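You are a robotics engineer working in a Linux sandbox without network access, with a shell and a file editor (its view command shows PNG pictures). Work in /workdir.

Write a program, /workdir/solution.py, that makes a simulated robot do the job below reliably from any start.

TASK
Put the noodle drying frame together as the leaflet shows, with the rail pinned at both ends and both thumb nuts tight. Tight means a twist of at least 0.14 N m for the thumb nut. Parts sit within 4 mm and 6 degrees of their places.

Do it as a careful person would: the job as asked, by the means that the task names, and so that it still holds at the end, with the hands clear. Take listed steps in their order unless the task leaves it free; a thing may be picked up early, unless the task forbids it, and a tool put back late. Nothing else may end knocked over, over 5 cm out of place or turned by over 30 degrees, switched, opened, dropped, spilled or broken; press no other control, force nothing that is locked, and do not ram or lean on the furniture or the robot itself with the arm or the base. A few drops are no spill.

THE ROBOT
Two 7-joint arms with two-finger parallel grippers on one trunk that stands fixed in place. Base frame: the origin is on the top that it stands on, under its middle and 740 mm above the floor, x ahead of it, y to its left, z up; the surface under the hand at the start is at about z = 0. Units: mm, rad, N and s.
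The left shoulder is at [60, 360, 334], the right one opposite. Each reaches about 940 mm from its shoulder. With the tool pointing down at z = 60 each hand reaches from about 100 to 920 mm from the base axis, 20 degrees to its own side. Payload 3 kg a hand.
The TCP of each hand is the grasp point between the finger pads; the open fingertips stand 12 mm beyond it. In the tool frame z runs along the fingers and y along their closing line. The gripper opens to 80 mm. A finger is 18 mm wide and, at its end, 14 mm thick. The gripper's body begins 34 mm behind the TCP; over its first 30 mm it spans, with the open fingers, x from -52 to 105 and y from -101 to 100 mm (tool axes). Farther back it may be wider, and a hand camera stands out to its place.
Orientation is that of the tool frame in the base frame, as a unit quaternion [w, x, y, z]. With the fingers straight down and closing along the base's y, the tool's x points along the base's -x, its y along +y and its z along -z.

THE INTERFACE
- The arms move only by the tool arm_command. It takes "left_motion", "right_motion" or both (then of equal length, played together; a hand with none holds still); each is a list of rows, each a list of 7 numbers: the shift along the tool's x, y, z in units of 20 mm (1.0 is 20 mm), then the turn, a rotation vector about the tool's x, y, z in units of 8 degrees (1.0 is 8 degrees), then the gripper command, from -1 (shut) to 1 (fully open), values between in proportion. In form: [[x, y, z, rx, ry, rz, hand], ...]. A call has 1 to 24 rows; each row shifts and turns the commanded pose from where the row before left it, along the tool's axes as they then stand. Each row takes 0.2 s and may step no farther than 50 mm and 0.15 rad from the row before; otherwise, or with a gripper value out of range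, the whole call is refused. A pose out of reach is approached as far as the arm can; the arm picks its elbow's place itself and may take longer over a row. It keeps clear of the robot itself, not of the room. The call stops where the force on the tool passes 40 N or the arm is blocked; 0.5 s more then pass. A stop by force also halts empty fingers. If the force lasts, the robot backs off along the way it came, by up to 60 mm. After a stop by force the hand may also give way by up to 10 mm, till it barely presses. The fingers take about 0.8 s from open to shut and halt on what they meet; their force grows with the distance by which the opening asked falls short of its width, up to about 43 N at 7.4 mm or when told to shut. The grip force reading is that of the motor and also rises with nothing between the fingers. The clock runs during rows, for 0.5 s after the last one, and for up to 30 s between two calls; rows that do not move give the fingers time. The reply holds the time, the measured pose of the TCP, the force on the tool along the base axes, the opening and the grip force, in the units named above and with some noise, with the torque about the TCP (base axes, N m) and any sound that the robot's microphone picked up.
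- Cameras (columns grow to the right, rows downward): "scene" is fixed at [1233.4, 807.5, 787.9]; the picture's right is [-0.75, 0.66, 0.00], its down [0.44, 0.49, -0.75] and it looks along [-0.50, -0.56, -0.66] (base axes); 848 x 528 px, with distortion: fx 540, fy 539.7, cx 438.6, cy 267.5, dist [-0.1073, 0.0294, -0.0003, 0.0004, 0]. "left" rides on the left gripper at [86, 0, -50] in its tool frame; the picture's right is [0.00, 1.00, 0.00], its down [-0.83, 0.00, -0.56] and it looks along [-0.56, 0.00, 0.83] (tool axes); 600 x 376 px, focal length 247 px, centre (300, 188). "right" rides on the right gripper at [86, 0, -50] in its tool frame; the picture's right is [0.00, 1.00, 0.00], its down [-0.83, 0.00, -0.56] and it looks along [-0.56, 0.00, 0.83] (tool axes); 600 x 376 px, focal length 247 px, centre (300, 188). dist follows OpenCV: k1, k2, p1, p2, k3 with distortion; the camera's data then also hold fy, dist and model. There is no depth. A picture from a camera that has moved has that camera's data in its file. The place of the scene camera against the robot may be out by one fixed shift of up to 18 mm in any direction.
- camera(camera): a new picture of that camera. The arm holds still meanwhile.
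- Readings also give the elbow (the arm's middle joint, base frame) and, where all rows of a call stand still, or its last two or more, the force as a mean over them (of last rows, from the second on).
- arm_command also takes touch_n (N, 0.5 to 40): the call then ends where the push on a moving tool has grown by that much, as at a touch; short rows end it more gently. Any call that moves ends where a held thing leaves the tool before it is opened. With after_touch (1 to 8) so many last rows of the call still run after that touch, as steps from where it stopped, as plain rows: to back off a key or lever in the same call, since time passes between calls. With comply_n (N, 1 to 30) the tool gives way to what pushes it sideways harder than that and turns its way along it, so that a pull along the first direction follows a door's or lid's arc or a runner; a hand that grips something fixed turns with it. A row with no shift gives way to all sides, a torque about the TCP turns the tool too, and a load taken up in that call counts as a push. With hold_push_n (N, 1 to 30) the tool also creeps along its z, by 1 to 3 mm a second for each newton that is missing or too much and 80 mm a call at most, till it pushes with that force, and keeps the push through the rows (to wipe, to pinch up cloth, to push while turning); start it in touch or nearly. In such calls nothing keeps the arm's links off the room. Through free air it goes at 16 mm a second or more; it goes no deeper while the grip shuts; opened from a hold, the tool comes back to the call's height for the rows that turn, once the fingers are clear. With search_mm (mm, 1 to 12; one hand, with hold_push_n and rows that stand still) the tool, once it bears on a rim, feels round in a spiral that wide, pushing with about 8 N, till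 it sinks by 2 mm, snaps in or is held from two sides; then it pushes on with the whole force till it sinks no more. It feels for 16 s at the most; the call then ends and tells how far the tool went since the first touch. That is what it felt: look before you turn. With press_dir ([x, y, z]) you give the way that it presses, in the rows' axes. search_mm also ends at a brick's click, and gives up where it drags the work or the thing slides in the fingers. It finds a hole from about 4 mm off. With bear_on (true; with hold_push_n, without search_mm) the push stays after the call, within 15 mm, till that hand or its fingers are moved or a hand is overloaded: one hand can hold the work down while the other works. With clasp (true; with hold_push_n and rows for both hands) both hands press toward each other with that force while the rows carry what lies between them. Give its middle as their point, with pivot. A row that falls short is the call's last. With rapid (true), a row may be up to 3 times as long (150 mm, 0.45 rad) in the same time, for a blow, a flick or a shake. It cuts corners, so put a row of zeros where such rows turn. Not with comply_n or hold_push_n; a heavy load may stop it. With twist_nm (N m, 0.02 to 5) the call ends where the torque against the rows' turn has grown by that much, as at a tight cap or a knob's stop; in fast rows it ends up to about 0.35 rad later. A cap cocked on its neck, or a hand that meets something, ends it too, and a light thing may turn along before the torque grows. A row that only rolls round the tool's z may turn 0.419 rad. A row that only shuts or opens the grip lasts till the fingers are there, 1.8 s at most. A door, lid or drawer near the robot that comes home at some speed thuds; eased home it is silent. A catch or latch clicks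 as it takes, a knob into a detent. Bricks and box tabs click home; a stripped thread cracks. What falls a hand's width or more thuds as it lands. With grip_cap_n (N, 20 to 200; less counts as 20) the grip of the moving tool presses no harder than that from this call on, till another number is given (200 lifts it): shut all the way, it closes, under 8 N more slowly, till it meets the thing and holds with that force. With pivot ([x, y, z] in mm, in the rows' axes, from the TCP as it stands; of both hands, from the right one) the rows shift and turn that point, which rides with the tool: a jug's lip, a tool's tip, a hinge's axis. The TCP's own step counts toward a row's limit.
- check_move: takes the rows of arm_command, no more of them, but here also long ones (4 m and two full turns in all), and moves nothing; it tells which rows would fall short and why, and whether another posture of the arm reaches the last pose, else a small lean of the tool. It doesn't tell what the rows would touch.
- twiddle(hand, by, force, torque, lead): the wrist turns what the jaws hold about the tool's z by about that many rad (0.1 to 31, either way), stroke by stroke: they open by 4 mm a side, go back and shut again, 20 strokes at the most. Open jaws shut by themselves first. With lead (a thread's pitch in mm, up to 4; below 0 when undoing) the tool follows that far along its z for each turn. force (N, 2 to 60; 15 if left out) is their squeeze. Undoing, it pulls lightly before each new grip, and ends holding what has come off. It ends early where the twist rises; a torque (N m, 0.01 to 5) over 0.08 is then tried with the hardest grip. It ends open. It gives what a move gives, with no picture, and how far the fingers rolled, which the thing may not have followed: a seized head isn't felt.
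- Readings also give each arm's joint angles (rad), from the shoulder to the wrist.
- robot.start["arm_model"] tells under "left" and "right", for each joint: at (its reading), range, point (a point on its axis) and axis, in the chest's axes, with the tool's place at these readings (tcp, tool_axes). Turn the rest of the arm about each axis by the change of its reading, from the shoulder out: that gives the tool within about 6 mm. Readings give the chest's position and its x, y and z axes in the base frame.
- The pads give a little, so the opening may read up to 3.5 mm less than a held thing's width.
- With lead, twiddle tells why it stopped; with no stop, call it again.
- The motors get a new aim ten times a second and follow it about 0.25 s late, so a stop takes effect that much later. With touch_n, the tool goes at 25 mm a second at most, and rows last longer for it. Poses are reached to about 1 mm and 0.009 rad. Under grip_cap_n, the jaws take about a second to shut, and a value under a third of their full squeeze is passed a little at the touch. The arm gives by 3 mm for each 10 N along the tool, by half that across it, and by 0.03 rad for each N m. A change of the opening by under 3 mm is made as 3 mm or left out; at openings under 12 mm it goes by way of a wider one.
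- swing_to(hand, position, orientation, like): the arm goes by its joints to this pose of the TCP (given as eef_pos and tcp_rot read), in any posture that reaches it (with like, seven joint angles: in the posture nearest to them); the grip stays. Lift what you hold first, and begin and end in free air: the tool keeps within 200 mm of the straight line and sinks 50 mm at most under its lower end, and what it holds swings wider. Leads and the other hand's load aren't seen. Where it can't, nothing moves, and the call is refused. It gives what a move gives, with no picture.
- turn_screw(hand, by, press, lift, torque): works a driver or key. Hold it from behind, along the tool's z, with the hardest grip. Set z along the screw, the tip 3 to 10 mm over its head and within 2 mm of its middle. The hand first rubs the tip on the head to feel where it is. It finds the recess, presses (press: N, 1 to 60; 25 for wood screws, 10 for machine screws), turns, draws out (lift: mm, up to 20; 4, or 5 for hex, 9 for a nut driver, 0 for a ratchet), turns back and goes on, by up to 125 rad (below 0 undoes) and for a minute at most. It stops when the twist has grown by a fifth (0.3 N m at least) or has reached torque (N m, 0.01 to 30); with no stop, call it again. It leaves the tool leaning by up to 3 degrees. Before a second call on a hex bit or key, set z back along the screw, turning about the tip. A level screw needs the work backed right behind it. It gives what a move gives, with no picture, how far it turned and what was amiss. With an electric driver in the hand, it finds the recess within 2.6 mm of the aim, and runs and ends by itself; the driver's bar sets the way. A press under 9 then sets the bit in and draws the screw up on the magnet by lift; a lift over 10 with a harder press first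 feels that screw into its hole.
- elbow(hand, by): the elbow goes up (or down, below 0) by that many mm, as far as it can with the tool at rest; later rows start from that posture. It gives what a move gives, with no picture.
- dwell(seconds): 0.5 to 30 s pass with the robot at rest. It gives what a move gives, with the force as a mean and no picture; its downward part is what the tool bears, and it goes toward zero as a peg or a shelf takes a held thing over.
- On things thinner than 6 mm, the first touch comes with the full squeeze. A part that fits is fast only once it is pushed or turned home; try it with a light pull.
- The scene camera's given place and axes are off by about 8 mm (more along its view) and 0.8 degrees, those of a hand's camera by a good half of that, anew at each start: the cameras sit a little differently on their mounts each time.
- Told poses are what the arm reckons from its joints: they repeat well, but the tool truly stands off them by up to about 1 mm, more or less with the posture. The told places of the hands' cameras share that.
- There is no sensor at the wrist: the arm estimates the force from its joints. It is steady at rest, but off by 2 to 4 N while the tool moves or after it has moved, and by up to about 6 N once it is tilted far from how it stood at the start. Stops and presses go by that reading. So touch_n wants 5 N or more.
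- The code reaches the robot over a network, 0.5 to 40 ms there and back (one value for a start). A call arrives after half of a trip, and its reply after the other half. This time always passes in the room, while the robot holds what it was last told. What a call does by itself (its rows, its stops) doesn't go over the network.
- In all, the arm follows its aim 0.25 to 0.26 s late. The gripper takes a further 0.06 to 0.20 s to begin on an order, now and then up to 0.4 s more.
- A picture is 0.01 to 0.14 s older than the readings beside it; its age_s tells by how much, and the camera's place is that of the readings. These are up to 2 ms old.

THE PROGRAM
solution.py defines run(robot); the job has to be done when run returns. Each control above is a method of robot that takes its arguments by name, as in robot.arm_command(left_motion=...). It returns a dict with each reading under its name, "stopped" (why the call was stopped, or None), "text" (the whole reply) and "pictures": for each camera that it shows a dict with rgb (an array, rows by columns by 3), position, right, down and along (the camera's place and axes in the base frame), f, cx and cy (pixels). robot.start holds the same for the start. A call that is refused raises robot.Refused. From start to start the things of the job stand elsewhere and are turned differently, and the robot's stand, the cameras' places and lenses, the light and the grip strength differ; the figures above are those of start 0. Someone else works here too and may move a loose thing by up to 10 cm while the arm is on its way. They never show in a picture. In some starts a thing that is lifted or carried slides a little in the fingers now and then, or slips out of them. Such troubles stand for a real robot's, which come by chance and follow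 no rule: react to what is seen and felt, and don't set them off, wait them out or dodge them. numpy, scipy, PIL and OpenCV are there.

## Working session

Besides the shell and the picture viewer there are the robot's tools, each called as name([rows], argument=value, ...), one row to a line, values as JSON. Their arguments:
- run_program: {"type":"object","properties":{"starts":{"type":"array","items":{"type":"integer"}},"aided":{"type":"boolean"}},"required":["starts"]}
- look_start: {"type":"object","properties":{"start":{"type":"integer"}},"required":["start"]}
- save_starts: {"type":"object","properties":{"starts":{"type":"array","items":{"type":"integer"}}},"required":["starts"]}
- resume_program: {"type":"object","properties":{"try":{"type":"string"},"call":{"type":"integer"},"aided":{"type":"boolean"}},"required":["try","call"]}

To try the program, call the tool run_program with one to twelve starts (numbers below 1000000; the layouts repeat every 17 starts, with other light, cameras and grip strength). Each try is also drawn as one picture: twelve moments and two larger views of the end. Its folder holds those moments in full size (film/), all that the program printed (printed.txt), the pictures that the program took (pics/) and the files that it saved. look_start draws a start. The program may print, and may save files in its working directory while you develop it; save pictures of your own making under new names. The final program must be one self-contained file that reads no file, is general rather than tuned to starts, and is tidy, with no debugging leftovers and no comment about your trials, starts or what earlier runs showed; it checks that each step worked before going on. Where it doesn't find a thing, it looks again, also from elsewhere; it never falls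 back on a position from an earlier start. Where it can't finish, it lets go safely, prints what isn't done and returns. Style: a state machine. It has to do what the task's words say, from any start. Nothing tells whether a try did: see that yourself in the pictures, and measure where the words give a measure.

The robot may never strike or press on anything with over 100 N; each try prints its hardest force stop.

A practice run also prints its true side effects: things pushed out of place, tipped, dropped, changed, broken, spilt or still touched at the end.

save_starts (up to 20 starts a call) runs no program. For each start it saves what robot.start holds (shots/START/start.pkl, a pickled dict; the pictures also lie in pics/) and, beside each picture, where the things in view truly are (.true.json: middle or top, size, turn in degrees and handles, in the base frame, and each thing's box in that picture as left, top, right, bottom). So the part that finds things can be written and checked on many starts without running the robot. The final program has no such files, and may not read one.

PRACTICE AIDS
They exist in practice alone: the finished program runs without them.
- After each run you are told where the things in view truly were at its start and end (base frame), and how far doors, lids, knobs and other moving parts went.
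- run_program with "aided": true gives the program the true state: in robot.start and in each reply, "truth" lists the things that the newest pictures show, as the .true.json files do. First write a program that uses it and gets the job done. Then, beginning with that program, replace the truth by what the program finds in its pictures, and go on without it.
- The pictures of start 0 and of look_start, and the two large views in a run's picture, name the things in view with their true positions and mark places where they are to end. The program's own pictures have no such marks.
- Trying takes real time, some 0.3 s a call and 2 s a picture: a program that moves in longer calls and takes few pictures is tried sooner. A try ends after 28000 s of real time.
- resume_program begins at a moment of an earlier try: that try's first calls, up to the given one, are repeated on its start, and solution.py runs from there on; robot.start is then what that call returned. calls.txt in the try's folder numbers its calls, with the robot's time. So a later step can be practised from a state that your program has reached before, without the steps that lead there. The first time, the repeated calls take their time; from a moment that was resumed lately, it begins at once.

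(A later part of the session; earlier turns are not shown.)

```bash
cd /workdir && cat src/c_fitting.py src/d_finding.py
```

```text
# ----------------------------------------------------------------------------
# Fitting the models to pictures
# ----------------------------------------------------------------------------

def camera_pose(picture):
    axes = np.array([picture["right"], picture["down"], picture["along"]], float).T
    u, _, v = np.linalg.svd(axes)
    return pose(u @ v, picture["position"])


def sample(image, pixels):
    """Interpolated values of an image at pixel positions of any shape."""
    flat = np.asarray(pixels, np.float32).reshape(-1, 2)
    padded = np.pad(flat, ((0, -len(flat) % 256 or 256), (0, 0))).reshape(-1, 256, 2)
    values = cv2.remap(image, padded, None, cv2.INTER_LINEAR, borderMode=cv2.BORDER_CONSTANT)
    return values.reshape(-1, *image.shape[2:])[:len(flat)].reshape(*np.shape(pixels)[:-1], *image.shape[2:])


class View:
    """A picture with its camera, the hands' poses at that time and the robot's bulk."""

    def __init__(self, picture, mount, tools, bulk):
        self.rgb = np.asarray(picture["rgb"])[..., :3]
        self.mount, self.tools, self.bulk = mount, tools, bulk
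        self.focal = np.array([picture["f"], picture.get("fy", picture["f"])], float)
        self.centre = np.array([picture["cx"], picture["cy"]], float) - 0.5
        self.distortion = np.array(picture.get("dist", np.zeros(5)), float)
        self.size = np.array(self.rgb.shape[1::-1])
        self.smooth = cv2.GaussianBlur(self.rgb.astype(np.float32), (0, 0), 0.6)
        self.table_colour = None
        self.cache = {}

    @property
    def camera(self):
        return self.mount.world(self.tools)

    def project(self, points, camera=None):
        """Pixels of points; those outside the field of view land far off the picture."""
        local = carry(inverse(self.camera if camera is None else camera), points)
        n = local[..., :2] / np.maximum(local[..., 2:], 1e-3)
        r2 = (n * n).sum(-1, keepdims=True)
        if self.distortion.any():
            k1, k2, p1, p2, k3 = self.distortion
            a, b, r2 = n[..., :1], n[..., 1:], np.minimum(r2, 1.6)
            n = n * (1 + r2 * (k1 + r2 * (k2 + r2 * k3))) + np.concatenate(
                [2 * p1 * a * b + p2 * (r2 + 2 * a * a), p1 * (r2 + 2 * b * b) + 2 * p2 * a * b], -1)
        return np.clip(n * self.focal + self.centre, -9000, 9000)

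    def inside(self, pixels, border=3):
        return ((pixels > border) & (pixels < self.size - 1 - border)).all(-1)

    def edge_field(self, blur):
        """The picture's edges as vectors at twice their angle, spread over blur pixels."""
        level = max(0, round(2 * np.log2(blur)))
        if level not in self.cache:
            gx, gy = (cv2.Sobel(self.smooth, cv2.CV_32F, *order, scale=1 / 8) for order in ((1, 0), (0, 1)))
            field = np.dstack([(gx * gx - gy * gy).sum(2), (2 * gx * gy).sum(2)])
            field /= (np.linalg.norm(field, axis=2) + (self.smooth.mean(2) + 20) / 2.5)[..., None]
            self.cache[level] = cv2.GaussianBlur(field, (0, 0), 2 ** (level / 2)) * 2 ** (level / 2)
        return self.cache[level]

    def visible_edges(self, part, others):
        """The part's edge points that this view should show, with their places in it."""
        T, camera = part.world(self.tools), self.camera
        eye = carry(inverse(T), camera[:3, 3])
        points, tangents, outward, convex, rim = part.shape.outline(eye)
        pixels = self.project(carry(T, points), camera)
        keep = self.inside(pixels)
        keep[keep] = ~part.shape.solid.grown(-0.1).hide(points[keep] + 0.25 * outward[keep], eye)
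        screens = Boxes.joined([self.bulk] + [o.shape.solid.grown(0.7).moved(o.world(self.tools))
                                              for o in others if o is not part])
        keep[keep] = ~screens.hide(carry(T, points[keep]), camera[:3, 3])
        points, tangents, outward, pixels = points[keep], tangents[keep], outward[keep], pixels[keep]
        along = self.project(carry(T, points + tangents), camera) - pixels
        normals = unit(along)[:, ::-1] * (1, -1)
        away = self.project(carry(T, points + outward), camera) - pixels
        normals *= np.where((normals * away).sum(1) < 0, -1, 1)[:, None]
        weights = np.clip(np.linalg.norm(along, axis=1) * Shape.STEP / 5, 0.05, 1)
        return SimpleNamespace(points=points, pixels=pixels, normals=normals, weights=weights,
                               convex=convex[keep], rim=rim[keep])

    def match(self, part, others, reach):
        """For each clear model edge point, the picture's edge within reach (pixels)."""
        e = self.visible_edges(part, others)
        keep = e.convex.copy()
        if len(e.points) > 1:
            i, j = cKDTree(e.pixels).query_pairs(6, output_type="ndarray").T
            across = np.abs(((e.pixels[i] - e.pixels[j]) * e.normals[i]).sum(1))
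            twins = (across > 0.5) & (across < 2.6) & (np.abs((e.normals[i] * e.normals[j]).sum(1)) > 0.985)
            keep[i[twins]] = keep[j[twins]] = False
        points, pixels, normals = e.points[keep], e.pixels[keep], e.normals[keep]
        offsets = np.arange(-reach - 1.5, reach + 1.51, 0.5)
        line = pixels[:, None] + offsets[None, :, None] * normals[:, None]
        sideways = (normals[:, ::-1] * (1, -1))[:, None]
        profile = sum(sample(self.smooth, line + k * sideways) for k in (-1.5, -0.5, 0.5, 1.5)) / 4
        slope = np.linalg.norm(profile[:, 2:] - profile[:, :-2], axis=2)
        slope /= np.sqrt((profile[:, 1:-1].mean(2) + 20) / 120)
        middle, offsets = slope[:, 1:-1], offsets[2:-2]
        peaks = (middle >= slope[:, :-2]) & (middle > slope[:, 2:]) & (middle > 4)
        merit = peaks * np.sqrt(np.minimum(middle, 40)) * np.exp(-0.5 * (offsets / reach) ** 2)
        rows, best = np.arange(len(points)), merit.argmax(1)
        low, top, high = (slope[rows, best + k] for k in range(3))
        found = offsets[best] + 0.25 * (high - low) / np.maximum(2 * top - low - high, 1e-3)
        hit = merit[rows, best] > 0
        return SimpleNamespace(view=self, part=part, points=points, normals=normals, hit=hit,
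                               targets=pixels + np.where(hit, found, 0)[:, None] * normals,
                               errors=np.where(hit, found, np.inf), weights=e.weights[keep],
                               trust=hit * e.weights[keep] * np.minimum(top / 12, 1))


def pivot_of(node):
    """The point that a node turns about when it is corrected, in its parent's axes."""
    if not isinstance(node, Part) or isinstance(node.parent, Part):
        return node.local[:3, 3].copy()
    return np.zeros(3) if isinstance(node.parent, str) else carry(node.local, node.shape.middle())


def search(views, part, others, spans):
    """Tries the part, with all that rides on it, all over the spans (three lengths, three
    angles, either way) and leaves it where its edges lie best on those of the views."""
    group = [part] + [other for other in others if other.rides_on(part)]
    squares = (carry(part.local, part.shape.edges[:, :3]) - pivot_of(part)) ** 2
    scale = np.r_[1, 1, 1, np.radians(np.sqrt((squares.sum(1, keepdims=True) - squares).max(0)))]
    spans = np.array(spans) * scale
    step = 2.0
    while np.prod(2 * np.floor(spans / step + 0.3) + 1) > 2500:
        step *= 1.2
    while True:
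        grid = np.array(list(itertools.product(*[np.arange(-n, n + 1) for n in np.floor(spans / step + 0.3)])))
        grid = grid * step / scale
        turns, pivot = Rotation.from_rotvec(grid[:, 3:], degrees=True).as_matrix(), pivot_of(part)
        score = -1e-6 * (grid ** 2).sum(1)
        for view in views:
            to_parent, edges = part.local @ inverse(part.world(view.tools)), []
            for member in group:
                e = view.visible_edges(member, [part, *others])
                points = carry(to_parent @ member.world(view.tools), e.points)
                edges.append(np.c_[points, e.normals, e.weights][e.convex])
            edges = np.vstack(edges)
            if len(edges) < 4:
                continue
            every, camera = len(edges) // 130 + 1, to_parent @ view.camera
            points, (nx, ny, weights) = edges[::every, :3], edges[::every, 3:].T
            pixels = view.project((points - pivot) @ turns.transpose(0, 2, 1) + pivot + grid[:, None, :3], camera)
            distance = length(points.mean(0) - camera[:3, 3])
            field = sample(view.edge_field(0.55 * step * view.focal[0] / distance), pixels)
            score += (field * np.c_[nx * nx - ny * ny, 2 * nx * ny]).sum(2) @ weights * every
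        best = score.argmax()
        part.local = about(pivot, pose(turns[best], grid[best, :3])) @ part.local
        if step <= 2.0:
            return
        spans, step = np.minimum(spans, 1.2 * step), max(step / 2.4, 2.0)


def search_in(axes, views, part, others, spans):
    """The same for a loose part, with the spans given in other axes than the room's."""
    part.attach(Node(axes), inverse(axes) @ part.local)
    search(views, part, others, spans)
    part.attach(None, part.world())


def twist_rows(node, pivot, tools, points, gradients):
    """How residuals change with a node's shift and turn in its parent's axes."""
    parent = node.world(tools) @ inverse(node.local)
    g = gradients @ parent[:3, :3]
    return np.hstack([g, np.cross(carry(inverse(parent), points) - pivot, g)])


class Agreement:
    """How much of the parts' edges a fit has met in the pictures."""

    def __init__(self, matches):
        self.matches = matches

    def expected(self, *parts):
        return sum(m.weights.sum() for m in self.matches if m.part in parts)

    def amount(self, *parts):
        return sum(m.weights[np.abs(m.errors) < 1.0].sum() for m in self.matches if m.part in parts)

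    def share(self, *parts):
        return self.amount(*parts) / max(self.expected(*parts), 1e-6)

    def under(self, share, *parts):
        """Whether the parts should show well and less than this share of them does."""
        return self.expected(*parts) > 12 and self.share(*parts) < share


def fit(views, parts, free, others=(), reaches=(4, 2.5, 1.5), given=None):
    """Moves the free nodes till the parts' edges lie on those in the views.

    free gives for each node how far it may be off: three lengths and three angles,
    in its parent's axes. Edges are matched anew within each of the reaches (pixels),
    unless matches are given."""
    nodes = list(free)
    slot = {node: slice(6 * k, 6 * k + 6) for k, node in enumerate(nodes)}
    first = {node: node.local if node.anchor is None else node.anchor for node in nodes}
    pivot = {node: pivot_of(node) for node in nodes}
    stiffness = np.concatenate([np.r_[s[:3], np.radians(s[3:])] for s in free.values()]) ** -2.0
    screens = list(parts) + [o for o in others if o not in parts]
    for reach in reaches:
        matches = given or [view.match(part, screens, reach) for view in views for part in parts]
        for scale in (reach / 2, reach / 3, reach / 4):
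            H, b = np.diag(stiffness), np.zeros(len(stiffness))
            for node in nodes:
                moved = node.local @ inverse(first[node])
                b[slot[node]] = np.r_[carry(moved, pivot[node]) - pivot[node], spin_of(moved)]
            b *= stiffness
            for m in matches:
                if not m.hit.any():
                    continue
                view, camera = m.view, m.view.camera
                points = carry(m.part.world(view.tools), m.points)
                local = carry(inverse(camera), points)
                errors = ((view.project(points, camera) - m.targets) * m.normals).sum(1)
                g = m.normals * view.focal / local[:, 2:]
                g = np.c_[g, -(g * local[:, :2]).sum(1) / local[:, 2]] @ camera[:3, :3].T
                J = np.zeros((len(points), len(b)))
                for sign, owner in ((1, m.part), (-1, view.mount)):
                    for node in owner.chain(view.tools):
                        if node in slot:
                            J[:, slot[node]] += sign * twist_rows(node, pivot[node], view.tools, points, g)
                w = m.trust / (1 + (errors / scale) ** 2) / 0.8 ** 2
                H += J.T @ (J * w[:, None])
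                b += J.T @ (w * errors)
            step = -np.linalg.solve(H, b)
            for node in nodes:
                s = step[slot[node]]
                node.local = about(pivot[node], pose(spin(s[3:]), s[:3])) @ node.local
    return Agreement(matches)
# ----------------------------------------------------------------------------
# Finding things in pictures
# ----------------------------------------------------------------------------

# Ranges of redness, blueness and brightness (see colour_logs), each less the table's
COLOURS = {
    "table": ((-0.2, 0.17), (-0.15, 0.13), (-1.3, 1.0)),
    "brown": ((0.45, 1.0), (-0.27, 0.2), (-1.9, 0.3)),
    "pale": ((0.25, 0.7), (-0.29, 0.04), (-0.9, 1.0)),
    "red": ((0.72, 3.0), (0.24, 2.0), (-2.7, 0.2)),
    "brass": ((0.08, 0.8), (-2.0, -0.23), (-1.6, 1.2)),
    "blue": ((-0.4, 0.3), (0.15, 1.0), (-2.2, 0.0)),
    "glare": ((0.08, 0.6), (0.06, 0.5), (0.1, 3.0)),
}
WOOD = {"brown", "pale"}

# How each kind of thing can lie, the usual ways first
RESTS = {
    "plank": [pose()],
    "upright": [shift(0, 0, 8) @ turn(Y, 90) @ shift(0, 0, -85), shift(0, 0, 23) @ turn(X, 90) @ shift(0, 0, -85)],
    "rail": [shift(0, 0, 10), shift(0, 0, 10) @ turn(X, 90)],
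    "arm": [pose(), shift(0, 0, 14) @ turn(Y, 90) @ shift(0, 0, -11), shift(0, 0, ARM_TOP) @ turn(Y, 180)],
    "pin": [shift(0, 0, SHANK + 1), shift(0, 0, 9) @ turn(Y, 90), shift(0, 0, 20) @ turn(Y, 180)],
    "nut": [pose(), shift(0, 0, 12.4) @ turn(Y, 90) @ shift(0, 0, -8), shift(0, 0, NUT_TOP) @ turn(Y, 180)],
    "rod": [shift(0, 0, 16), shift(0, 0, ROD_RADIUS), shift(0, 0, PLANK_TOP + SHOULDER + ARM_TOP + 2)],
    "block": [pose()],
}
FLAT = (8, 8, 0.06, 0.03, 0.03, 4)     # leeway of a thing that lies on the table
ROUGH = (10, 10, 10, 0.8, 0.8, 4)      # the same, as an uncorrected camera sees it
ASKEW = (5, 5, 5, 6, 6, 4)             # leeway of a thing that has fallen on others
CONVINCING = 0.63                      # least merit of a thing that counts as seen


def colour_logs(view):
    red, green, blue = np.log(view.smooth + 4).transpose(2, 0, 1)
    return np.dstack([red - green, blue + red / 2 - 1.5 * green, green])


def table_colour(view):
    """The commonest blue-green colour in a view."""
    logs = colour_logs(view)[::3, ::3].reshape(-1, 3)
    logs = logs[(logs[:, 0] < -0.05) & (logs[:, 1] < -0.05) & (logs[:, 1] > -0.45)]
    return np.median(logs, axis=0) if len(logs) > 2000 else None


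def colour_map(view, colour):
    """How well each pixel fits a colour, from 0 to 1."""
    if colour not in view.cache:
        logs = colour_logs(view) - view.table_colour
        low, high = np.array(COLOURS[colour]).T
        depth = np.minimum(logs - low, high - logs) / (0.08, 0.08, 0.3)
        view.cache[colour] = np.clip(depth.min(2) + 0.5, 0, 1).astype(np.float32)
    return view.cache[colour]


def corners(boxes):
    signs = np.array(list(itertools.product(both(1), repeat=3)))
    return np.array([carry(T, signs * (half + radius))
                     for T, half, radius in zip(boxes.poses, boxes.halves, boxes.radii)]).reshape(-1, 8, 3)


def silhouette(view, boxes):
    """The pixels that boxes cover."""
    mask, camera = np.zeros(view.rgb.shape[:2], np.uint8), view.camera
    for box in corners(boxes):
        depth = carry(inverse(camera), box)[:, 2]
        if depth.max() > 10:
            front, back = box[depth > 10], box[depth <= 10]
            a, b = depth[depth > 10, None], depth[None, depth <= 10]
            cut = front[:, None] + ((a - 10) / (a - b))[..., None] * (back[None] - front[:, None])
            pixels = view.project(np.vstack([front, cut.reshape(-1, 3)]), camera)
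            cv2.fillConvexPoly(mask, cv2.convexHull(np.round(pixels).astype(np.int32)), 1)
    return mask


def ground(region, cell, height=0.0):
    """A grid of points over ((x0, x1), (y0, y1)), indexed by y and x."""
    x, y = np.meshgrid(*[np.arange(low, high, cell) for low, high in region])
    return np.dstack([x, y, np.full_like(x, height)])


def guesses(view, shape, rest, region, known, count):
    """Poses within a region at which a patch of the thing's colour has its outline."""
    box = corners(shape.hull.moved(rest))
    if shape.kind == "pin" and abs(rest[2, 2]) > 0.5:
        box = box[1:]
    low, high = box.min((0, 1)), box.max((0, 1))
    size = (high - low)[:2].max()
    cell = 2.0 if size < 100 else 3.0
    reach = int((np.abs([low[:2], high[:2]]).max() * 1.15 + 30) / cell)
    points = ground([(a - reach * cell, b + reach * cell) for a, b in region], cell, (low[2] + high[2]) / 2)
    pixels = view.project(points)
    alike = [p.shape.solid.grown(2).moved(p.world(view.tools)) for p in known
             if p.kind == "leaflet" or p.shape.colour == shape.colour or WOOD >= {p.shape.colour, shape.colour}]
    hidden = silhouette(view, Boxes.joined([view.bulk] + alike))
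    seen = sample(1 - hidden.astype(np.float32), pixels)
    patch = sample(colour_map(view, shape.colour), pixels) * seen
    sight = view.camera[:3, 3] - points[patch > 0.5].mean(0) if (patch > 0.5).any() else Z
    smear = min(length(sight[:2]) / max(sight[2], 1), 1.5) * (high[2] - low[2]) / 2
    round_about = size < 30 and abs(rest[2, 2]) > 0.5
    best, yaws = None, None
    for yaw in [0] if round_about else np.arange(0, 360 if shape.kind == "pin" else 180, min(1300 / size, 30)):
        inner = np.zeros((2 * reach + 1,) * 2, np.uint8)
        for b in box:
            outline = carry(turn(Z, yaw), b)[:, :2] / cell + reach
            cv2.fillConvexPoly(inner, cv2.convexHull(np.round(outline * 16).astype(np.int32)), 1, shift=4)
        away = cv2.distanceTransform(1 - inner, cv2.DIST_L2, 3) * cell
        halo = (away > smear + 1) & (away < smear + 10)
        template = (inner / inner.sum() - 1.0 * halo / halo.sum()).astype(np.float32)
        score = cv2.matchTemplate(patch, template, cv2.TM_CCORR)
        score = cv2.GaussianBlur(score, (0, 0), 1.0)
        if best is None:
            best, yaws = score, np.zeros(score.shape)
        else:
            yaws[score > best] = yaw
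            best = np.maximum(best, score)
    found = []
    spacing = int(max((high - low)[:2].min() / 2, 12) / cell) * 2 + 1
    peaks = np.argwhere((best >= cv2.dilate(best, np.ones((spacing, spacing), np.uint8))) & (best > 0.25))
    for row, column in sorted(peaks.tolist(), key=lambda p: -best[p[0], p[1]])[:count]:
        x, y, _ = points[row + reach, column + reach]
        found.append((best[row, column], shift(x, y, 0) @ turn(Z, yaws[row, column]) @ rest))
    return found


def leaflet_guess(views, region):
    """The pose at which the leaflet's outline has the table outside it and none inside."""
    edges = SHAPES["leaflet"].edges[::16]
    outward = unit(edges[:, 6:9] + edges[:, 9:12])
    yaws = np.arange(-40, 41, 5)
    for cell in (24, 8, 3):
        spots = ground(region, cell).reshape(-1, 1, 3)
        scores = np.zeros((len(yaws), len(spots)))
        for (k, yaw), view in itertools.product(enumerate(yaws), views):
            out, inner = (view.project(spots + carry(turn(Z, yaw), edges[:, :3] + s * cell * outward)) for s in (1, -1))
            table = colour_map(view, "table")
            scores[k] += ((sample(table, out) - 1.5 * sample(table, inner)) * view.inside(inner)).sum(1)
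        k, spot = np.unravel_index(scores.argmax(), scores.shape)
        region = [(middle - 2 * cell, middle + 2 * cell) for middle in spots[spot, 0, :2]]
        best = shift(spots[spot, 0]) @ turn(Z, yaws[k])
        yaws = yaws[k] + np.arange(-3, 4) * cell / 14
    return best


def find_leaflet(views):
    """The leaflet, if its outline is borne out by one of the views."""
    guess = leaflet_guess(views, ((100, 800), both(600)))
    for view in views:
        seen = Part("leaflet", guess)
        search([view], seen, [], (16, 16, 10, 0, 0, 2))
        result = fit([view], [seen], {seen: ROUGH})
        if result.share(seen) > 0.8 and result.amount(seen) > 35:
            return Part("leaflet", guess)
    return None


def colour_fit(views, part, others):
    """How much of the part's bulk shows its colour, less what spills over its outline
    (0 to 1), and the largest share of the part that one view shows free of glare."""
    filled, spilt, shown = [np.zeros(0)], [np.zeros(1)], 0.0
    for view in views:
        T, eye = part.world(view.tools), view.camera[:3, 3]
        near = [o.shape.solid.grown(1).moved(o.world(view.tools)) for o in others if o is not part]
        points = carry(T, part.shape.inner_points())
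        pixels = view.project(points)
        clear = view.inside(pixels) & (sample(colour_map(view, "glare"), pixels) < 0.5)
        clear[clear] = ~Boxes.joined([view.bulk] + near).hide(points[clear], eye)
        if clear.mean() < 0.15:
            continue
        shown, colour = max(shown, clear.mean()), colour_map(view, part.shape.colour)
        filled.append(sample(colour, pixels[clear]))
        e = view.visible_edges(part, others)
        beside = (e.pixels + e.normals * (2 + 2.5 * view.focal[0] / length(T[:3, 3] - eye)))[e.rim]
        taken = silhouette(view, Boxes.joined(near + [part.shape.solid.moved(T)]))
        spilt.append(sample(colour, beside[sample(taken, beside) == 0]))
    filled = np.concatenate(filled)
    return filled.sum() / max(len(filled), 1) * (1 - np.concatenate(spilt).mean()), shown


def merit(views, part, others, leeway):
    """Fits a part to the views and tells how convincing it is there, from 0 to 1."""
    share = fit(views, [part], {part: leeway}, others).share(part)
    return float(np.sqrt(share * colour_fit(views, part, others)[0]))


def rolled_over(views, rail, others):
    """Whether close views show a rail's pin holes, as dark spots, in other faces than its pose has them."""
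    votes = 0
    for view, end, normal in itertools.product(views, both(1), (Z, -Z, Y, -Y)):
        T, eye = rail.world(view.tools), view.camera[:3, 3]
        points = carry(T, np.outer(end * (PIN_X + np.array([3, 1.5, 0, -1.5, -3, -13, -16])), X) + 10 * normal)
        sight, pixels = eye - points[2], view.project(points)
        screens = Boxes.joined([view.bulk] + [o.shape.solid.grown(2).moved(o.world(view.tools))
                                              for o in others if o is not rail])
        if (length(sight) < 450 and angle_between(sight, T[:3, :3] @ normal) < 62 and view.inside(pixels).all()
                and not screens.hide(points, eye).any()):
            red = sample(view.smooth, pixels)[:, 0]
            ratio = red[:5].min() / max(red[5:].min(), 1)
            print('  hole',view.mount.parent,end,normal,round(length(sight)),round(ratio,2),file=LOG)
            votes += (int(ratio < 0.55) - int(ratio > 0.8)) * (1 if normal[2] else -1)
    return votes < 0


def askew(views, view, part, others):
    """A part that one view shows, tried at all heights and slants: how convincing it is then, and the part."""
    part, middle = Part(part.kind, part.local), carry(part.local, part.shape.middle())
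    sight, along = unit(middle - view.camera[:3, 3]), np.ptp(part.shape.edges[:, :3], axis=0).argmax()
    part.local = shift(sight * 14 / sight[2]) @ part.local
    axes = aligned(-Z, sight) @ turn(Z, heading(part.local[:3, along]))
    search_in(axes, views, part, others, (6, 6, 26, 0 if part.kind in ("rod", "pin") else 24, 18, 3))
    score = merit(views, part, others, ASKEW)
    depth = -carry(part.local, part.shape.edges[:, :3])[:, 2].min()
    return score - 0.06 if depth < 3 else 0.0, part


def find(kind, views, known, region, count=1, rests=None, leeway=FLAT):
    """Up to count things of a kind that the hands' cameras show within a region, the most convincing
    first. Unless it is told how they lie, they may lie in any way, also askew on other things."""
    shape, trials = SHAPES[kind], []
    doubt = {"plank": 45, "pin": 8, "nut": 8, "rod": 10}.get(kind, 16)
    spans = (doubt, doubt, leeway[2], 0, 0, {"pin": 15, "nut": 15, "rod": 2.5}.get(kind, 5))
    for rest in rests or RESTS[kind]:
        seeds = [(score, T, view) for view in views if view.mount.parent
                 for score, T in guesses(view, shape, rest, region, known, count + 2)]
        tried = []
        for _, T, view in sorted(seeds, key=lambda seed: -seed[0]):
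            if len(tried) > 2 * count + 2 or any(length(T[:3, 3] - t[:3, 3]) < 7 for t in tried):
                continue
            tried.append(T)
            for flip in (0, 180) if kind in ("upright", "arm", "nut") and abs(rest[2, 2]) < 0.5 else (0,):
                part = Part(kind, T @ inverse(rest) @ turn(Z, flip) @ rest)
                search([view], part, known, spans)
                if not rests and colour_fit([view], part, known)[0] > 0.35:
                    trials.append(askew(views, view, part, known))
                trials.append((merit(views, part, known, leeway), part))
    found, solid = [], [other for other in known if (kind, other.kind) != ("pin", "block")]
    for score, part in sorted(trials, key=lambda trial: -trial[0]):
        part.score = score
        taken = Boxes.joined([other.shape.solid.moved(other.world(views[0].tools)) for other in solid + found])
        if score > CONVINCING and shape.solid.moved(part.local).gaps(taken).min() > -4:
            if kind == "rail" and rolled_over(views, part, known):
                part.local = part.local @ turn(X, 90)
            found.append(part)
    if 0 < len(found) < count:
        found += find(kind, views, known + found, region, count - len(found), rests, leeway)
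    return found[:count]


def around(T, radius):
    return [(middle - radius, middle + radius) for middle in T[:2, 3]]


def calibrate(views, plank, others):
    """Corrects the cameras' mounts so that all views agree about the plank."""
    matches = []
    for view in views:
        seen = Part("plank", plank.local)
        doubt = 10 + 0.075 * apart(view.camera, plank.local)[0]
        search_in(view.camera, [view], seen, others, (doubt, doubt, 20, 0, 0, 2))
        result = fit([view], [seen], {seen: ROUGH}, others, (5, 4, 2.5, 1.5))
        if result.share(seen) > 0.7:
            result.matches[0].part = plank
            matches += result.matches
    if matches:
        fit(views, [plank], {plank: FLAT, **camera_leeway(views)}, others, (40, 12, 4, 1.5), matches)
    return {m.view for m in matches}


def camera_leeway(views):
    free = {}
    for view in views:
        if view.mount.parent:
            free[view.mount] = (6, 6, 6, 0.6, 0.6, 0.6)
            free[view.tools[view.mount.parent]] = (0.5, 0.5, 0.5, 0.08, 0.08, 0.08)
        else:
            free[view.mount] = (15, 15, 15, 0.9, 0.9, 0.9)
    return free
```

```bash
cd /workdir && cat src/e_arm.py src/f_hands.py
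```

```text
# ----------------------------------------------------------------------------
# The arms: kinematics, bulk and paths
# ----------------------------------------------------------------------------

DOWN = pose(np.diag([-1.0, 1.0, -1.0]))
OPEN = 80.0


def fingers(opening):
    g = opening / 2
    return Boxes.spanning(*[(both(x), (side * (g + y0), side * (g + y1)), z) for side in both(1)
                            for x, y0, y1, z in ((9, 0, 14, (-6, 12)), (10, 6, 20, (-16, -6)),
                                                 (10.5, 11, 26, (-36, -16)))])


def palm(hand):
    """The hand without its fingers."""
    knob = (-48, 48 if hand == "left" else -48, -130)
    return Boxes.joined([
        Boxes.spanning((both(20), both(102), (-120, -34)), rounded=6),
        Boxes.spanning(((-52, -28), both(16), (-82, -45))),
        Boxes([shift(87, 0, -66) @ turn(Y, -34)], [(14, 14, 14)]),
        Boxes.capsule((20, 0, -92), (80, 0, -72), 7),
        Boxes.spanning((both(44), both(44), (-185, -95)), rounded=28),
        Boxes.capsule((0, 0, -134), knob, 26)])


class Arm:
    """An arm whose links and palm are padded by the room that they are to be given."""

    LEVERS = np.array([800, 800, 500, 600, 330, 330, 200.0])

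    def __init__(self, start, hand, link_room=8.0, palm_room=3.0):
        model = start["arm_model"][hand]
        chest = pose(np.array(start["chest axes"], float).T, start["chest position"])
        self.hand = hand
        self.rest = np.array(model["at"], float)
        self.low, self.high = np.array(model["range"], float).T
        self.points = carry(chest, model["point"])
        self.axes = unit(np.array(model["axis"], float) @ chest[:3, :3].T)
        self.crosses = np.array([np.cross(np.eye(3), a) for a in self.axes])
        self.tool = chest @ pose(Rotation.from_matrix(np.array(model["tool_axes"]).T).as_matrix(), model["tcp"])
        self.palm = palm(hand).grown(palm_room)
        self.links = self.link_capsules(link_room)
        self.base = Boxes.capsule(self.points[0], self.points[0] * (1, 1, 0), 100)
        self.random = np.random.default_rng(0)

    def link_capsules(self, room):
        """(joint, capsules) of the links, as they stand at the model's own readings."""
        shoulder, _, upper, elbow, wrist, _, flange = self.points
        up, forward = unit(upper - shoulder), -self.axes[4] * np.sign(self.axes[4] @ (elbow - wrist))
        tool_z = self.tool[:3, 2]
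        out = unit(flange - wrist - tool_z * ((flange - wrist) @ tool_z))
        mirror = -1 if self.hand == "left" else 1
        side = mirror * np.cross(out, tool_z)
        hinge = mirror * np.cross(unit(elbow - upper), -up)
        head = wrist + 88 * out
        layout = [(1, shoulder, upper - 90 * up, 64),
                  (2, upper - 90 * up, elbow + 45 * hinge, 62), (2, elbow - 60 * hinge, elbow + 60 * hinge, 58),
                  (3, elbow - 45 * hinge, wrist - 290 * forward, 60),
                  (4, wrist - 290 * forward, wrist - 200 * forward + 10 * side, 57),
                  (4, wrist - 190 * forward + 40 * side, wrist - 90 * forward + 85 * side, 44),
                  (4, wrist - 90 * forward + 85 * side, wrist + 85 * side, 46),
                  (4, wrist - 5 * side, wrist + 80 * side, 54),
                  (5, wrist, head - 10 * tool_z, 52), (5, head + 10 * tool_z, head - 38 * tool_z, 48)]
        return [(joint, Boxes.capsule(a, b, radius + room)) for joint, a, b, radius in layout]

    def motions(self, q):
        """How each link has moved from the model's posture: (..., 7, 4, 4)."""
        angle = (np.asarray(q, float) - self.rest)[..., None, None]
        R = np.eye(3) + np.sin(angle) * self.crosses + (1 - np.cos(angle)) * (self.crosses @ self.crosses)
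        G = np.zeros(R.shape[:-2] + (4, 4))
        G[..., :3, :3], G[..., 3, 3] = R, 1
        G[..., :3, 3] = self.points - (R @ self.points[..., None])[..., 0]
        for j in range(1, 7):
            G[..., j, :, :] = G[..., j - 1, :, :] @ G[..., j, :, :]
        return G

    def forward(self, q):
        return self.motions(q)[..., 6, :, :] @ self.tool

    def jacobian(self, q):
        """The tool's poses and Jacobians, with lengths in units of 300 mm."""
        G = self.motions(q)
        T = G[:, 6] @ self.tool
        axes = (G[..., :3, :3] @ self.axes[..., None])[..., 0]
        points = (G[..., :3, :3] @ self.points[..., None])[..., 0] + G[..., :3, 3]
        J = np.concatenate([np.cross(axes, T[:, None, :3, 3] - points) / 300, axes], axis=2)
        return T, J.transpose(0, 2, 1)

    def solve(self, targets, q, rounds):
        """Joint angles for the target poses, found from q, and which of them were reached."""
        q, busy = q.copy(), np.arange(len(q))
        for _ in range(rounds):
            T, J = self.jacobian(q[busy])
            turned = Rotation.from_matrix(targets[busy, :3, :3] @ T[:, :3, :3].transpose(0, 2, 1))
            error = np.hstack([(targets[busy, :3, 3] - T[:, :3, 3]) / 300, turned.as_rotvec()])
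            size = np.linalg.norm(error, axis=1)
            far = size > 1e-3
            busy, J, error, size = busy[far], J[far], error[far], size[far, None, None]
            if not len(busy):
                break
            damped = J @ J.transpose(0, 2, 1) + np.eye(6) * (1e-4 + 0.05 * np.minimum(size, 1))
            step = (J.transpose(0, 2, 1) @ np.linalg.solve(damped, error[..., None]))[..., 0]
            step /= np.maximum(np.abs(step).max(1, keepdims=True) / 0.5, 1)
            q[busy] = np.clip(q[busy] + step, self.low + 0.05, self.high - 0.05)
        reached = np.ones(len(q), bool)
        reached[busy] = False
        return q, reached

    def seeds(self, targets, count):
        way = targets[:, :2, 3] - self.points[0, :2]
        bearing = np.arctan2(way[:, 1], way[:, 0]) * self.axes[0, 2]
        q = np.tile([0, 0.5, 0, 1.8, 0, 0.8, 0], (len(targets), count, 1))
        swivel = self.random.uniform(-1, 1, count)
        q[..., 0], q[..., 2] = bearing[:, None] - 0.8 * swivel, swivel
        q[..., 4] = self.random.permutation(np.linspace(-2.2, 2.2, count))
        q[..., 6] = self.random.permutation(np.linspace(self.low[6] + 0.6, self.high[6] - 0.6, count))
        return q

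    def link_bulk(self, q):
        G = self.motions(q)
        return Boxes.joined([boxes.moved(G[..., joint, :, :]) for joint, boxes in self.links])

    def hand_bulk(self, opening, load=Boxes()):
        return Boxes.joined([self.palm, fingers(opening), load])

    def bulk(self, q, hand_bulk):
        return Boxes.joined([self.link_bulk(q), hand_bulk.moved(self.forward(q))])

    def strain(self, q):
        """How awkward postures are: near a joint's limit, stretched out or near singular."""
        room = np.minimum(q - self.low, self.high - q)
        J = self.jacobian(q)[1]
        agility = np.sqrt(np.maximum(np.linalg.eigvalsh(J @ J.transpose(0, 2, 1))[:, 0], 0))
        cost = (12 * (np.maximum(0.55 - room, 0) ** 2).sum(1) + 4 * np.maximum(1.1 - q[:, 3], 0) ** 2
                + 0.25 * q[:, 2] ** 2 + 0.05 * q[:, 4] ** 2 + 40 * np.maximum(0.25 - agility, 0) ** 2)
        return np.where((room.min(1) < 0.15) | (q[:, 3] < 0.68) | (agility < 0.05), np.inf, cost)

    def postures(self, routes, obstacles, near=None, tries=14):
        """For routes (n, waypoints, 4, 4) of the tool: the cost of the best way to
        follow each (inf if there is none) and its joint angles at the waypoints.
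        Where the links only just fail to keep clear, more postures are tried."""
        count, steps = routes.shape[:2]
        seeds = self.seeds(routes[:, 0], tries)
        if near is not None:
            seeds[:, 0] = near
        owner = np.repeat(np.arange(count), tries)
        q, cost = np.zeros((len(owner), steps, 7)), np.zeros(len(owner))
        alive, last = np.arange(len(owner)), seeds.reshape(-1, 7)
        for k in range(steps):
            if not len(alive):
                break
            found, reached = self.solve(routes[owner[alive], k], last, 15 if k else 35)
            if k:
                reached &= np.abs(found - last).max(1) < 0.9
            alive, last = alive[reached], found[reached]
            if len(alive):
                cost[alive] = np.maximum(cost[alive], self.strain(last))
                fine = np.isfinite(cost[alive])
                alive, last = alive[fine], last[fine]
                q[alive, k] = last
        total = np.full(len(owner), np.inf)
        if len(alive):
            gap = self.link_bulk(q[alive]).gaps(obstacles, 35).min((1, 2))
            total[alive] = np.where(gap > 0, cost[alive] + (1 - gap / 35) ** 2 * 1.5, np.inf)
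            if near is not None:
                total[alive] += 0.04 * ((q[alive, 0] - near) ** 2).sum(1)
        best = total.reshape(count, tries).argmin(1) + np.arange(count) * tries
        costs, joints = total[best], q[best]
        if len(alive) and -15 < gap.max() <= 0 and tries < 50:
            close = np.unique(owner[alive][gap > -15])
            costs[close], joints[close] = self.postures(routes[close], obstacles, near, 80)
        return costs, joints

    def path(self, start, goal, hand_bulk, obstacles, over=None, margin=16.0):
        """Joint waypoints from start to goal that keep clear of the obstacles, or None.
        If it easily can, the tool stays over the area ((x0, x1), (y0, y1))."""
        levers = self.LEVERS + np.linalg.norm(hand_bulk.poses[:, :3, 3], axis=1).max() * (np.arange(7) > 3) * 0.5

        def gaps(q):
            bulk = self.bulk(q, hand_bulk)
            gap = bulk.gaps(obstacles, margin)
            own = len(self.links)
            gap[:, own:] = np.minimum(gap[:, own:], hand_bulk.moved(self.forward(q)).gaps(self.base, margin))
            return gap

        ends = gaps(np.array([start, goal]))
        places = self.forward(np.array([start, goal]))[:, :3, 3]

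        def free(a, b, area=None):
            q = np.linspace(a, b, int(length((b - a) * levers) / 14) + 2)
            if area is not None:
                track, bounds = self.forward(q)[:, :2, 3], np.vstack([places[:, :2], np.transpose(area)])
                if (track < bounds.min(0) - 10).any() or (track > bounds.max(0) + 10).any():
                    return False
            need = np.minimum(margin, np.minimum(*[
                gap + 0.08 * np.maximum(np.linalg.norm((q - end) * levers, axis=1, keepdims=True) - 10, 0)
                for gap, end in zip(ends, (start, goal))])) - 0.5
            return all((gaps(q[k::4]) >= need[k::4]).all() for k in range(min(4, len(q))))

        def via(share, level, straight):
            """The posture so far along the way, at least this high, and over the straight line if asked."""
            q = start + share * (goal - start)
            T = self.forward(q)
            rise = max(level - T[2, 3], 0)
            spot = np.r_[(places[0] + share * (places[1] - places[0]))[:2], level] if straight else T[:3, 3] + rise * Z
            found, reached = self.solve(pose(T[:3, :3], spot)[None], q[None], 25)
            return found[0] if reached[0] else q + (0, -rise / 700, 0, 0, 0, 0, 0)

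        def shortened(points, area=None):
            result, k = [points[0]], 0
            while k < len(points) - 1:
                k = next(j for j in range(len(points) - 1, k, -1) if j == k + 1 or free(points[k], points[j], area))
                result.append(points[k])
            return result

        top = places[:, 2].max()
        for area in [None] if over is None else [over, None]:
            if free(start, goal, area):
                return [start, goal]
            for level in (top, *(h for h in (120, 200, 280, 360, 440) if h > top + 20)):
                shares = (0, 0.5, 1) if area is None else (0, 0.25, 0.5, 0.75, 1)
                points = [start, *(via(share, level, area is not None) for share in shares), goal]
                if all(free(*leg, area) for leg in zip(points, points[1:])):
                    return shortened(points, area)
        trees = [[start]], [[goal]]
        for k in range(400):
            aim = np.clip(start + (goal - start) * self.random.random() + self.random.normal(0, 0.6, 7),
                          self.low + 0.2, self.high - 0.2)
            grown, other = trees[k % 2], trees[1 - k % 2]
            branch = min(grown, key=lambda b: length((b[-1] - aim) * levers))
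            step = aim - branch[-1]
            aim = branch[-1] + step * min(1, self.random.uniform(60, 400) / length(step * levers))
            if free(branch[-1], aim):
                grown.append(branch + [aim])
                meeting = min(other, key=lambda b: length((b[-1] - aim) * levers))
                if free(aim, meeting[-1]):
                    points = grown[-1] + meeting[::-1]
                    return shortened(points[::-1] if k % 2 else points)
        return None
# ----------------------------------------------------------------------------
# The hands: readings and moves
# ----------------------------------------------------------------------------

LEG = np.array([0.4, 0.4, 0.5, 0.5, 0.55, 0.55, 0.85])     # rad: longer swings stray from their planned way


class Trouble(Exception):
    """A step did not work out."""


class NoRoom(Trouble):
    """An arm has no way to where it is wanted."""


def tool_turn(yaw, tilt):
    """The tool pointing down, tilted about its closing line and turned about the
    vertical. With a tilt above 0 the camera swings down and looks flatter."""
    return turn(Z, yaw) @ turn(Y, -tilt) @ DOWN


def between(waypoints, step, degrees):
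    """Poses that lead through the waypoints by steps no larger than these."""
    poses = [waypoints[0]]
    for a, b in zip(waypoints, waypoints[1:]):
        distance, angle = apart(a, b)
        count = max(1, int(np.ceil(max(distance / step, angle / degrees))))
        poses += [blend(a, b, (k + 1) / count) for k in range(count)]
    return poses


class Hand:
    def __init__(self, robot, name, report):
        self.robot, self.name, self.report = robot, name, report
        self.arm = Arm(robot.start, name)
        self.slim_arm = Arm(robot.start, name, link_room=1.5, palm_room=0.7)
        self.read(robot.start)
        self.aim = self.pose                # the commanded pose
        self.opening = self.gap             # the commanded opening
        self.told_mount = inverse(self.pose) @ camera_pose(robot.start["pictures"][name])
        self.mount = Node(self.told_mount, name)
        self.side = 1 if name == "left" else -1
        self.load, self.held_width, self.parked = None, 0.0, False

    def read(self, reply):
        def reading(key):
            return np.array(reply[f"{self.name}_{key}"], float)

        self.pose = pose(Rotation.from_quat(np.roll(reading("tcp_rot"), -1)).as_matrix(), reading("eef_pos"))
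        self.joints, self.force, self.moment = reading("joint angles"), reading("ft_force"), reading("moment")
        self.gap = float(np.clip(reading("finger_gap"), 0, OPEN))

    def call(self, control, **arguments):
        reply = getattr(self.robot, control)(**arguments)
        self.report(reply)
        distance, angle = apart(self.aim, self.pose)
        if reply["stopped"] or distance > 6 or angle > 3:
            self.aim = self.pose
        if self.load and self.gap < self.held_width - 6.5:
            raise Trouble(f"the {self.load.kind} has slipped out of the fingers")
        return reply

    def load_bulk(self):
        return self.load.shape.hull.moved(self.load.local) if self.load else Boxes()

    def hand_bulk(self):
        return self.arm.hand_bulk(self.gap, self.load_bulk())

    def bulk(self):
        return self.arm.bulk(self.joints, self.hand_bulk())

    def glide(self, *targets, step=30.0, rest=0, **options):
        """Straight moves of the tool through the targets; tells why they stopped, if they did."""
        poses = between([self.aim, *targets], step, min(step / 5 + 1, 7.5))
        poses += poses[-1:] * rest
        for first in range(0, len(poses) - 1, 24):
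            chunk = poses[first:first + 25]
            moves = [inverse(a) @ b for a, b in zip(chunk, chunk[1:])]
            rows = [np.r_[m[:3, 3] / 20, np.degrees(spin_of(m)) / 8, self.opening / 40 - 1].tolist() for m in moves]
            self.aim = chunk[-1]
            stopped = self.call("arm_command", **{f"{self.name}_motion": rows}, **options)["stopped"]
            if stopped or self.aim is not chunk[-1]:
                return stopped or "the arm fell short"
        return None

    def set_fingers(self, opening):
        self.opening = float(np.clip(opening, 0, OPEN))
        self.glide(self.aim, rest=1)

    def open(self):
        if self.opening < OPEN - 1:
            self.set_fingers(OPEN)

    def swing(self, joints, target=None):
        """One short move by the joints, made in halves where it is refused."""
        before, self.aim = self.aim, self.arm.forward(joints) if target is None else target
        orientation = np.roll(Rotation.from_matrix(self.aim[:3, :3]).as_quat(), 1)
        try:
            stopped = self.call("swing_to", hand=self.name, position=self.aim[:3, 3].tolist(),
                                orientation=orientation.tolist(), like=np.asarray(joints).tolist())["stopped"]
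        except self.robot.Refused as refusal:
            self.aim = before
            if np.abs(joints - self.joints).max() < 0.15:
                raise Trouble(f"the {self.name} arm would not swing: {refusal}") from None
            self.swing((self.joints + joints) / 2)
            return self.swing(joints, target)
        if stopped:
            raise Trouble(f"the {self.name} arm did not get there: {stopped}")

    def follow(self, path, target):
        """Swings through joint waypoints to a pose; gives up where the arm takes another posture."""
        legs = [q for a, b in zip(path, path[1:]) for q in np.linspace(a, b, int(max(abs(b - a) / LEG)) + 2)[1:]]
        for joints in legs[:-1]:
            self.swing(joints)
            if np.abs(self.joints - joints).max() > 0.15:
                return False
        self.swing(legs[-1], target)
        return np.abs(self.joints - legs[-1]).max() < 0.4
```

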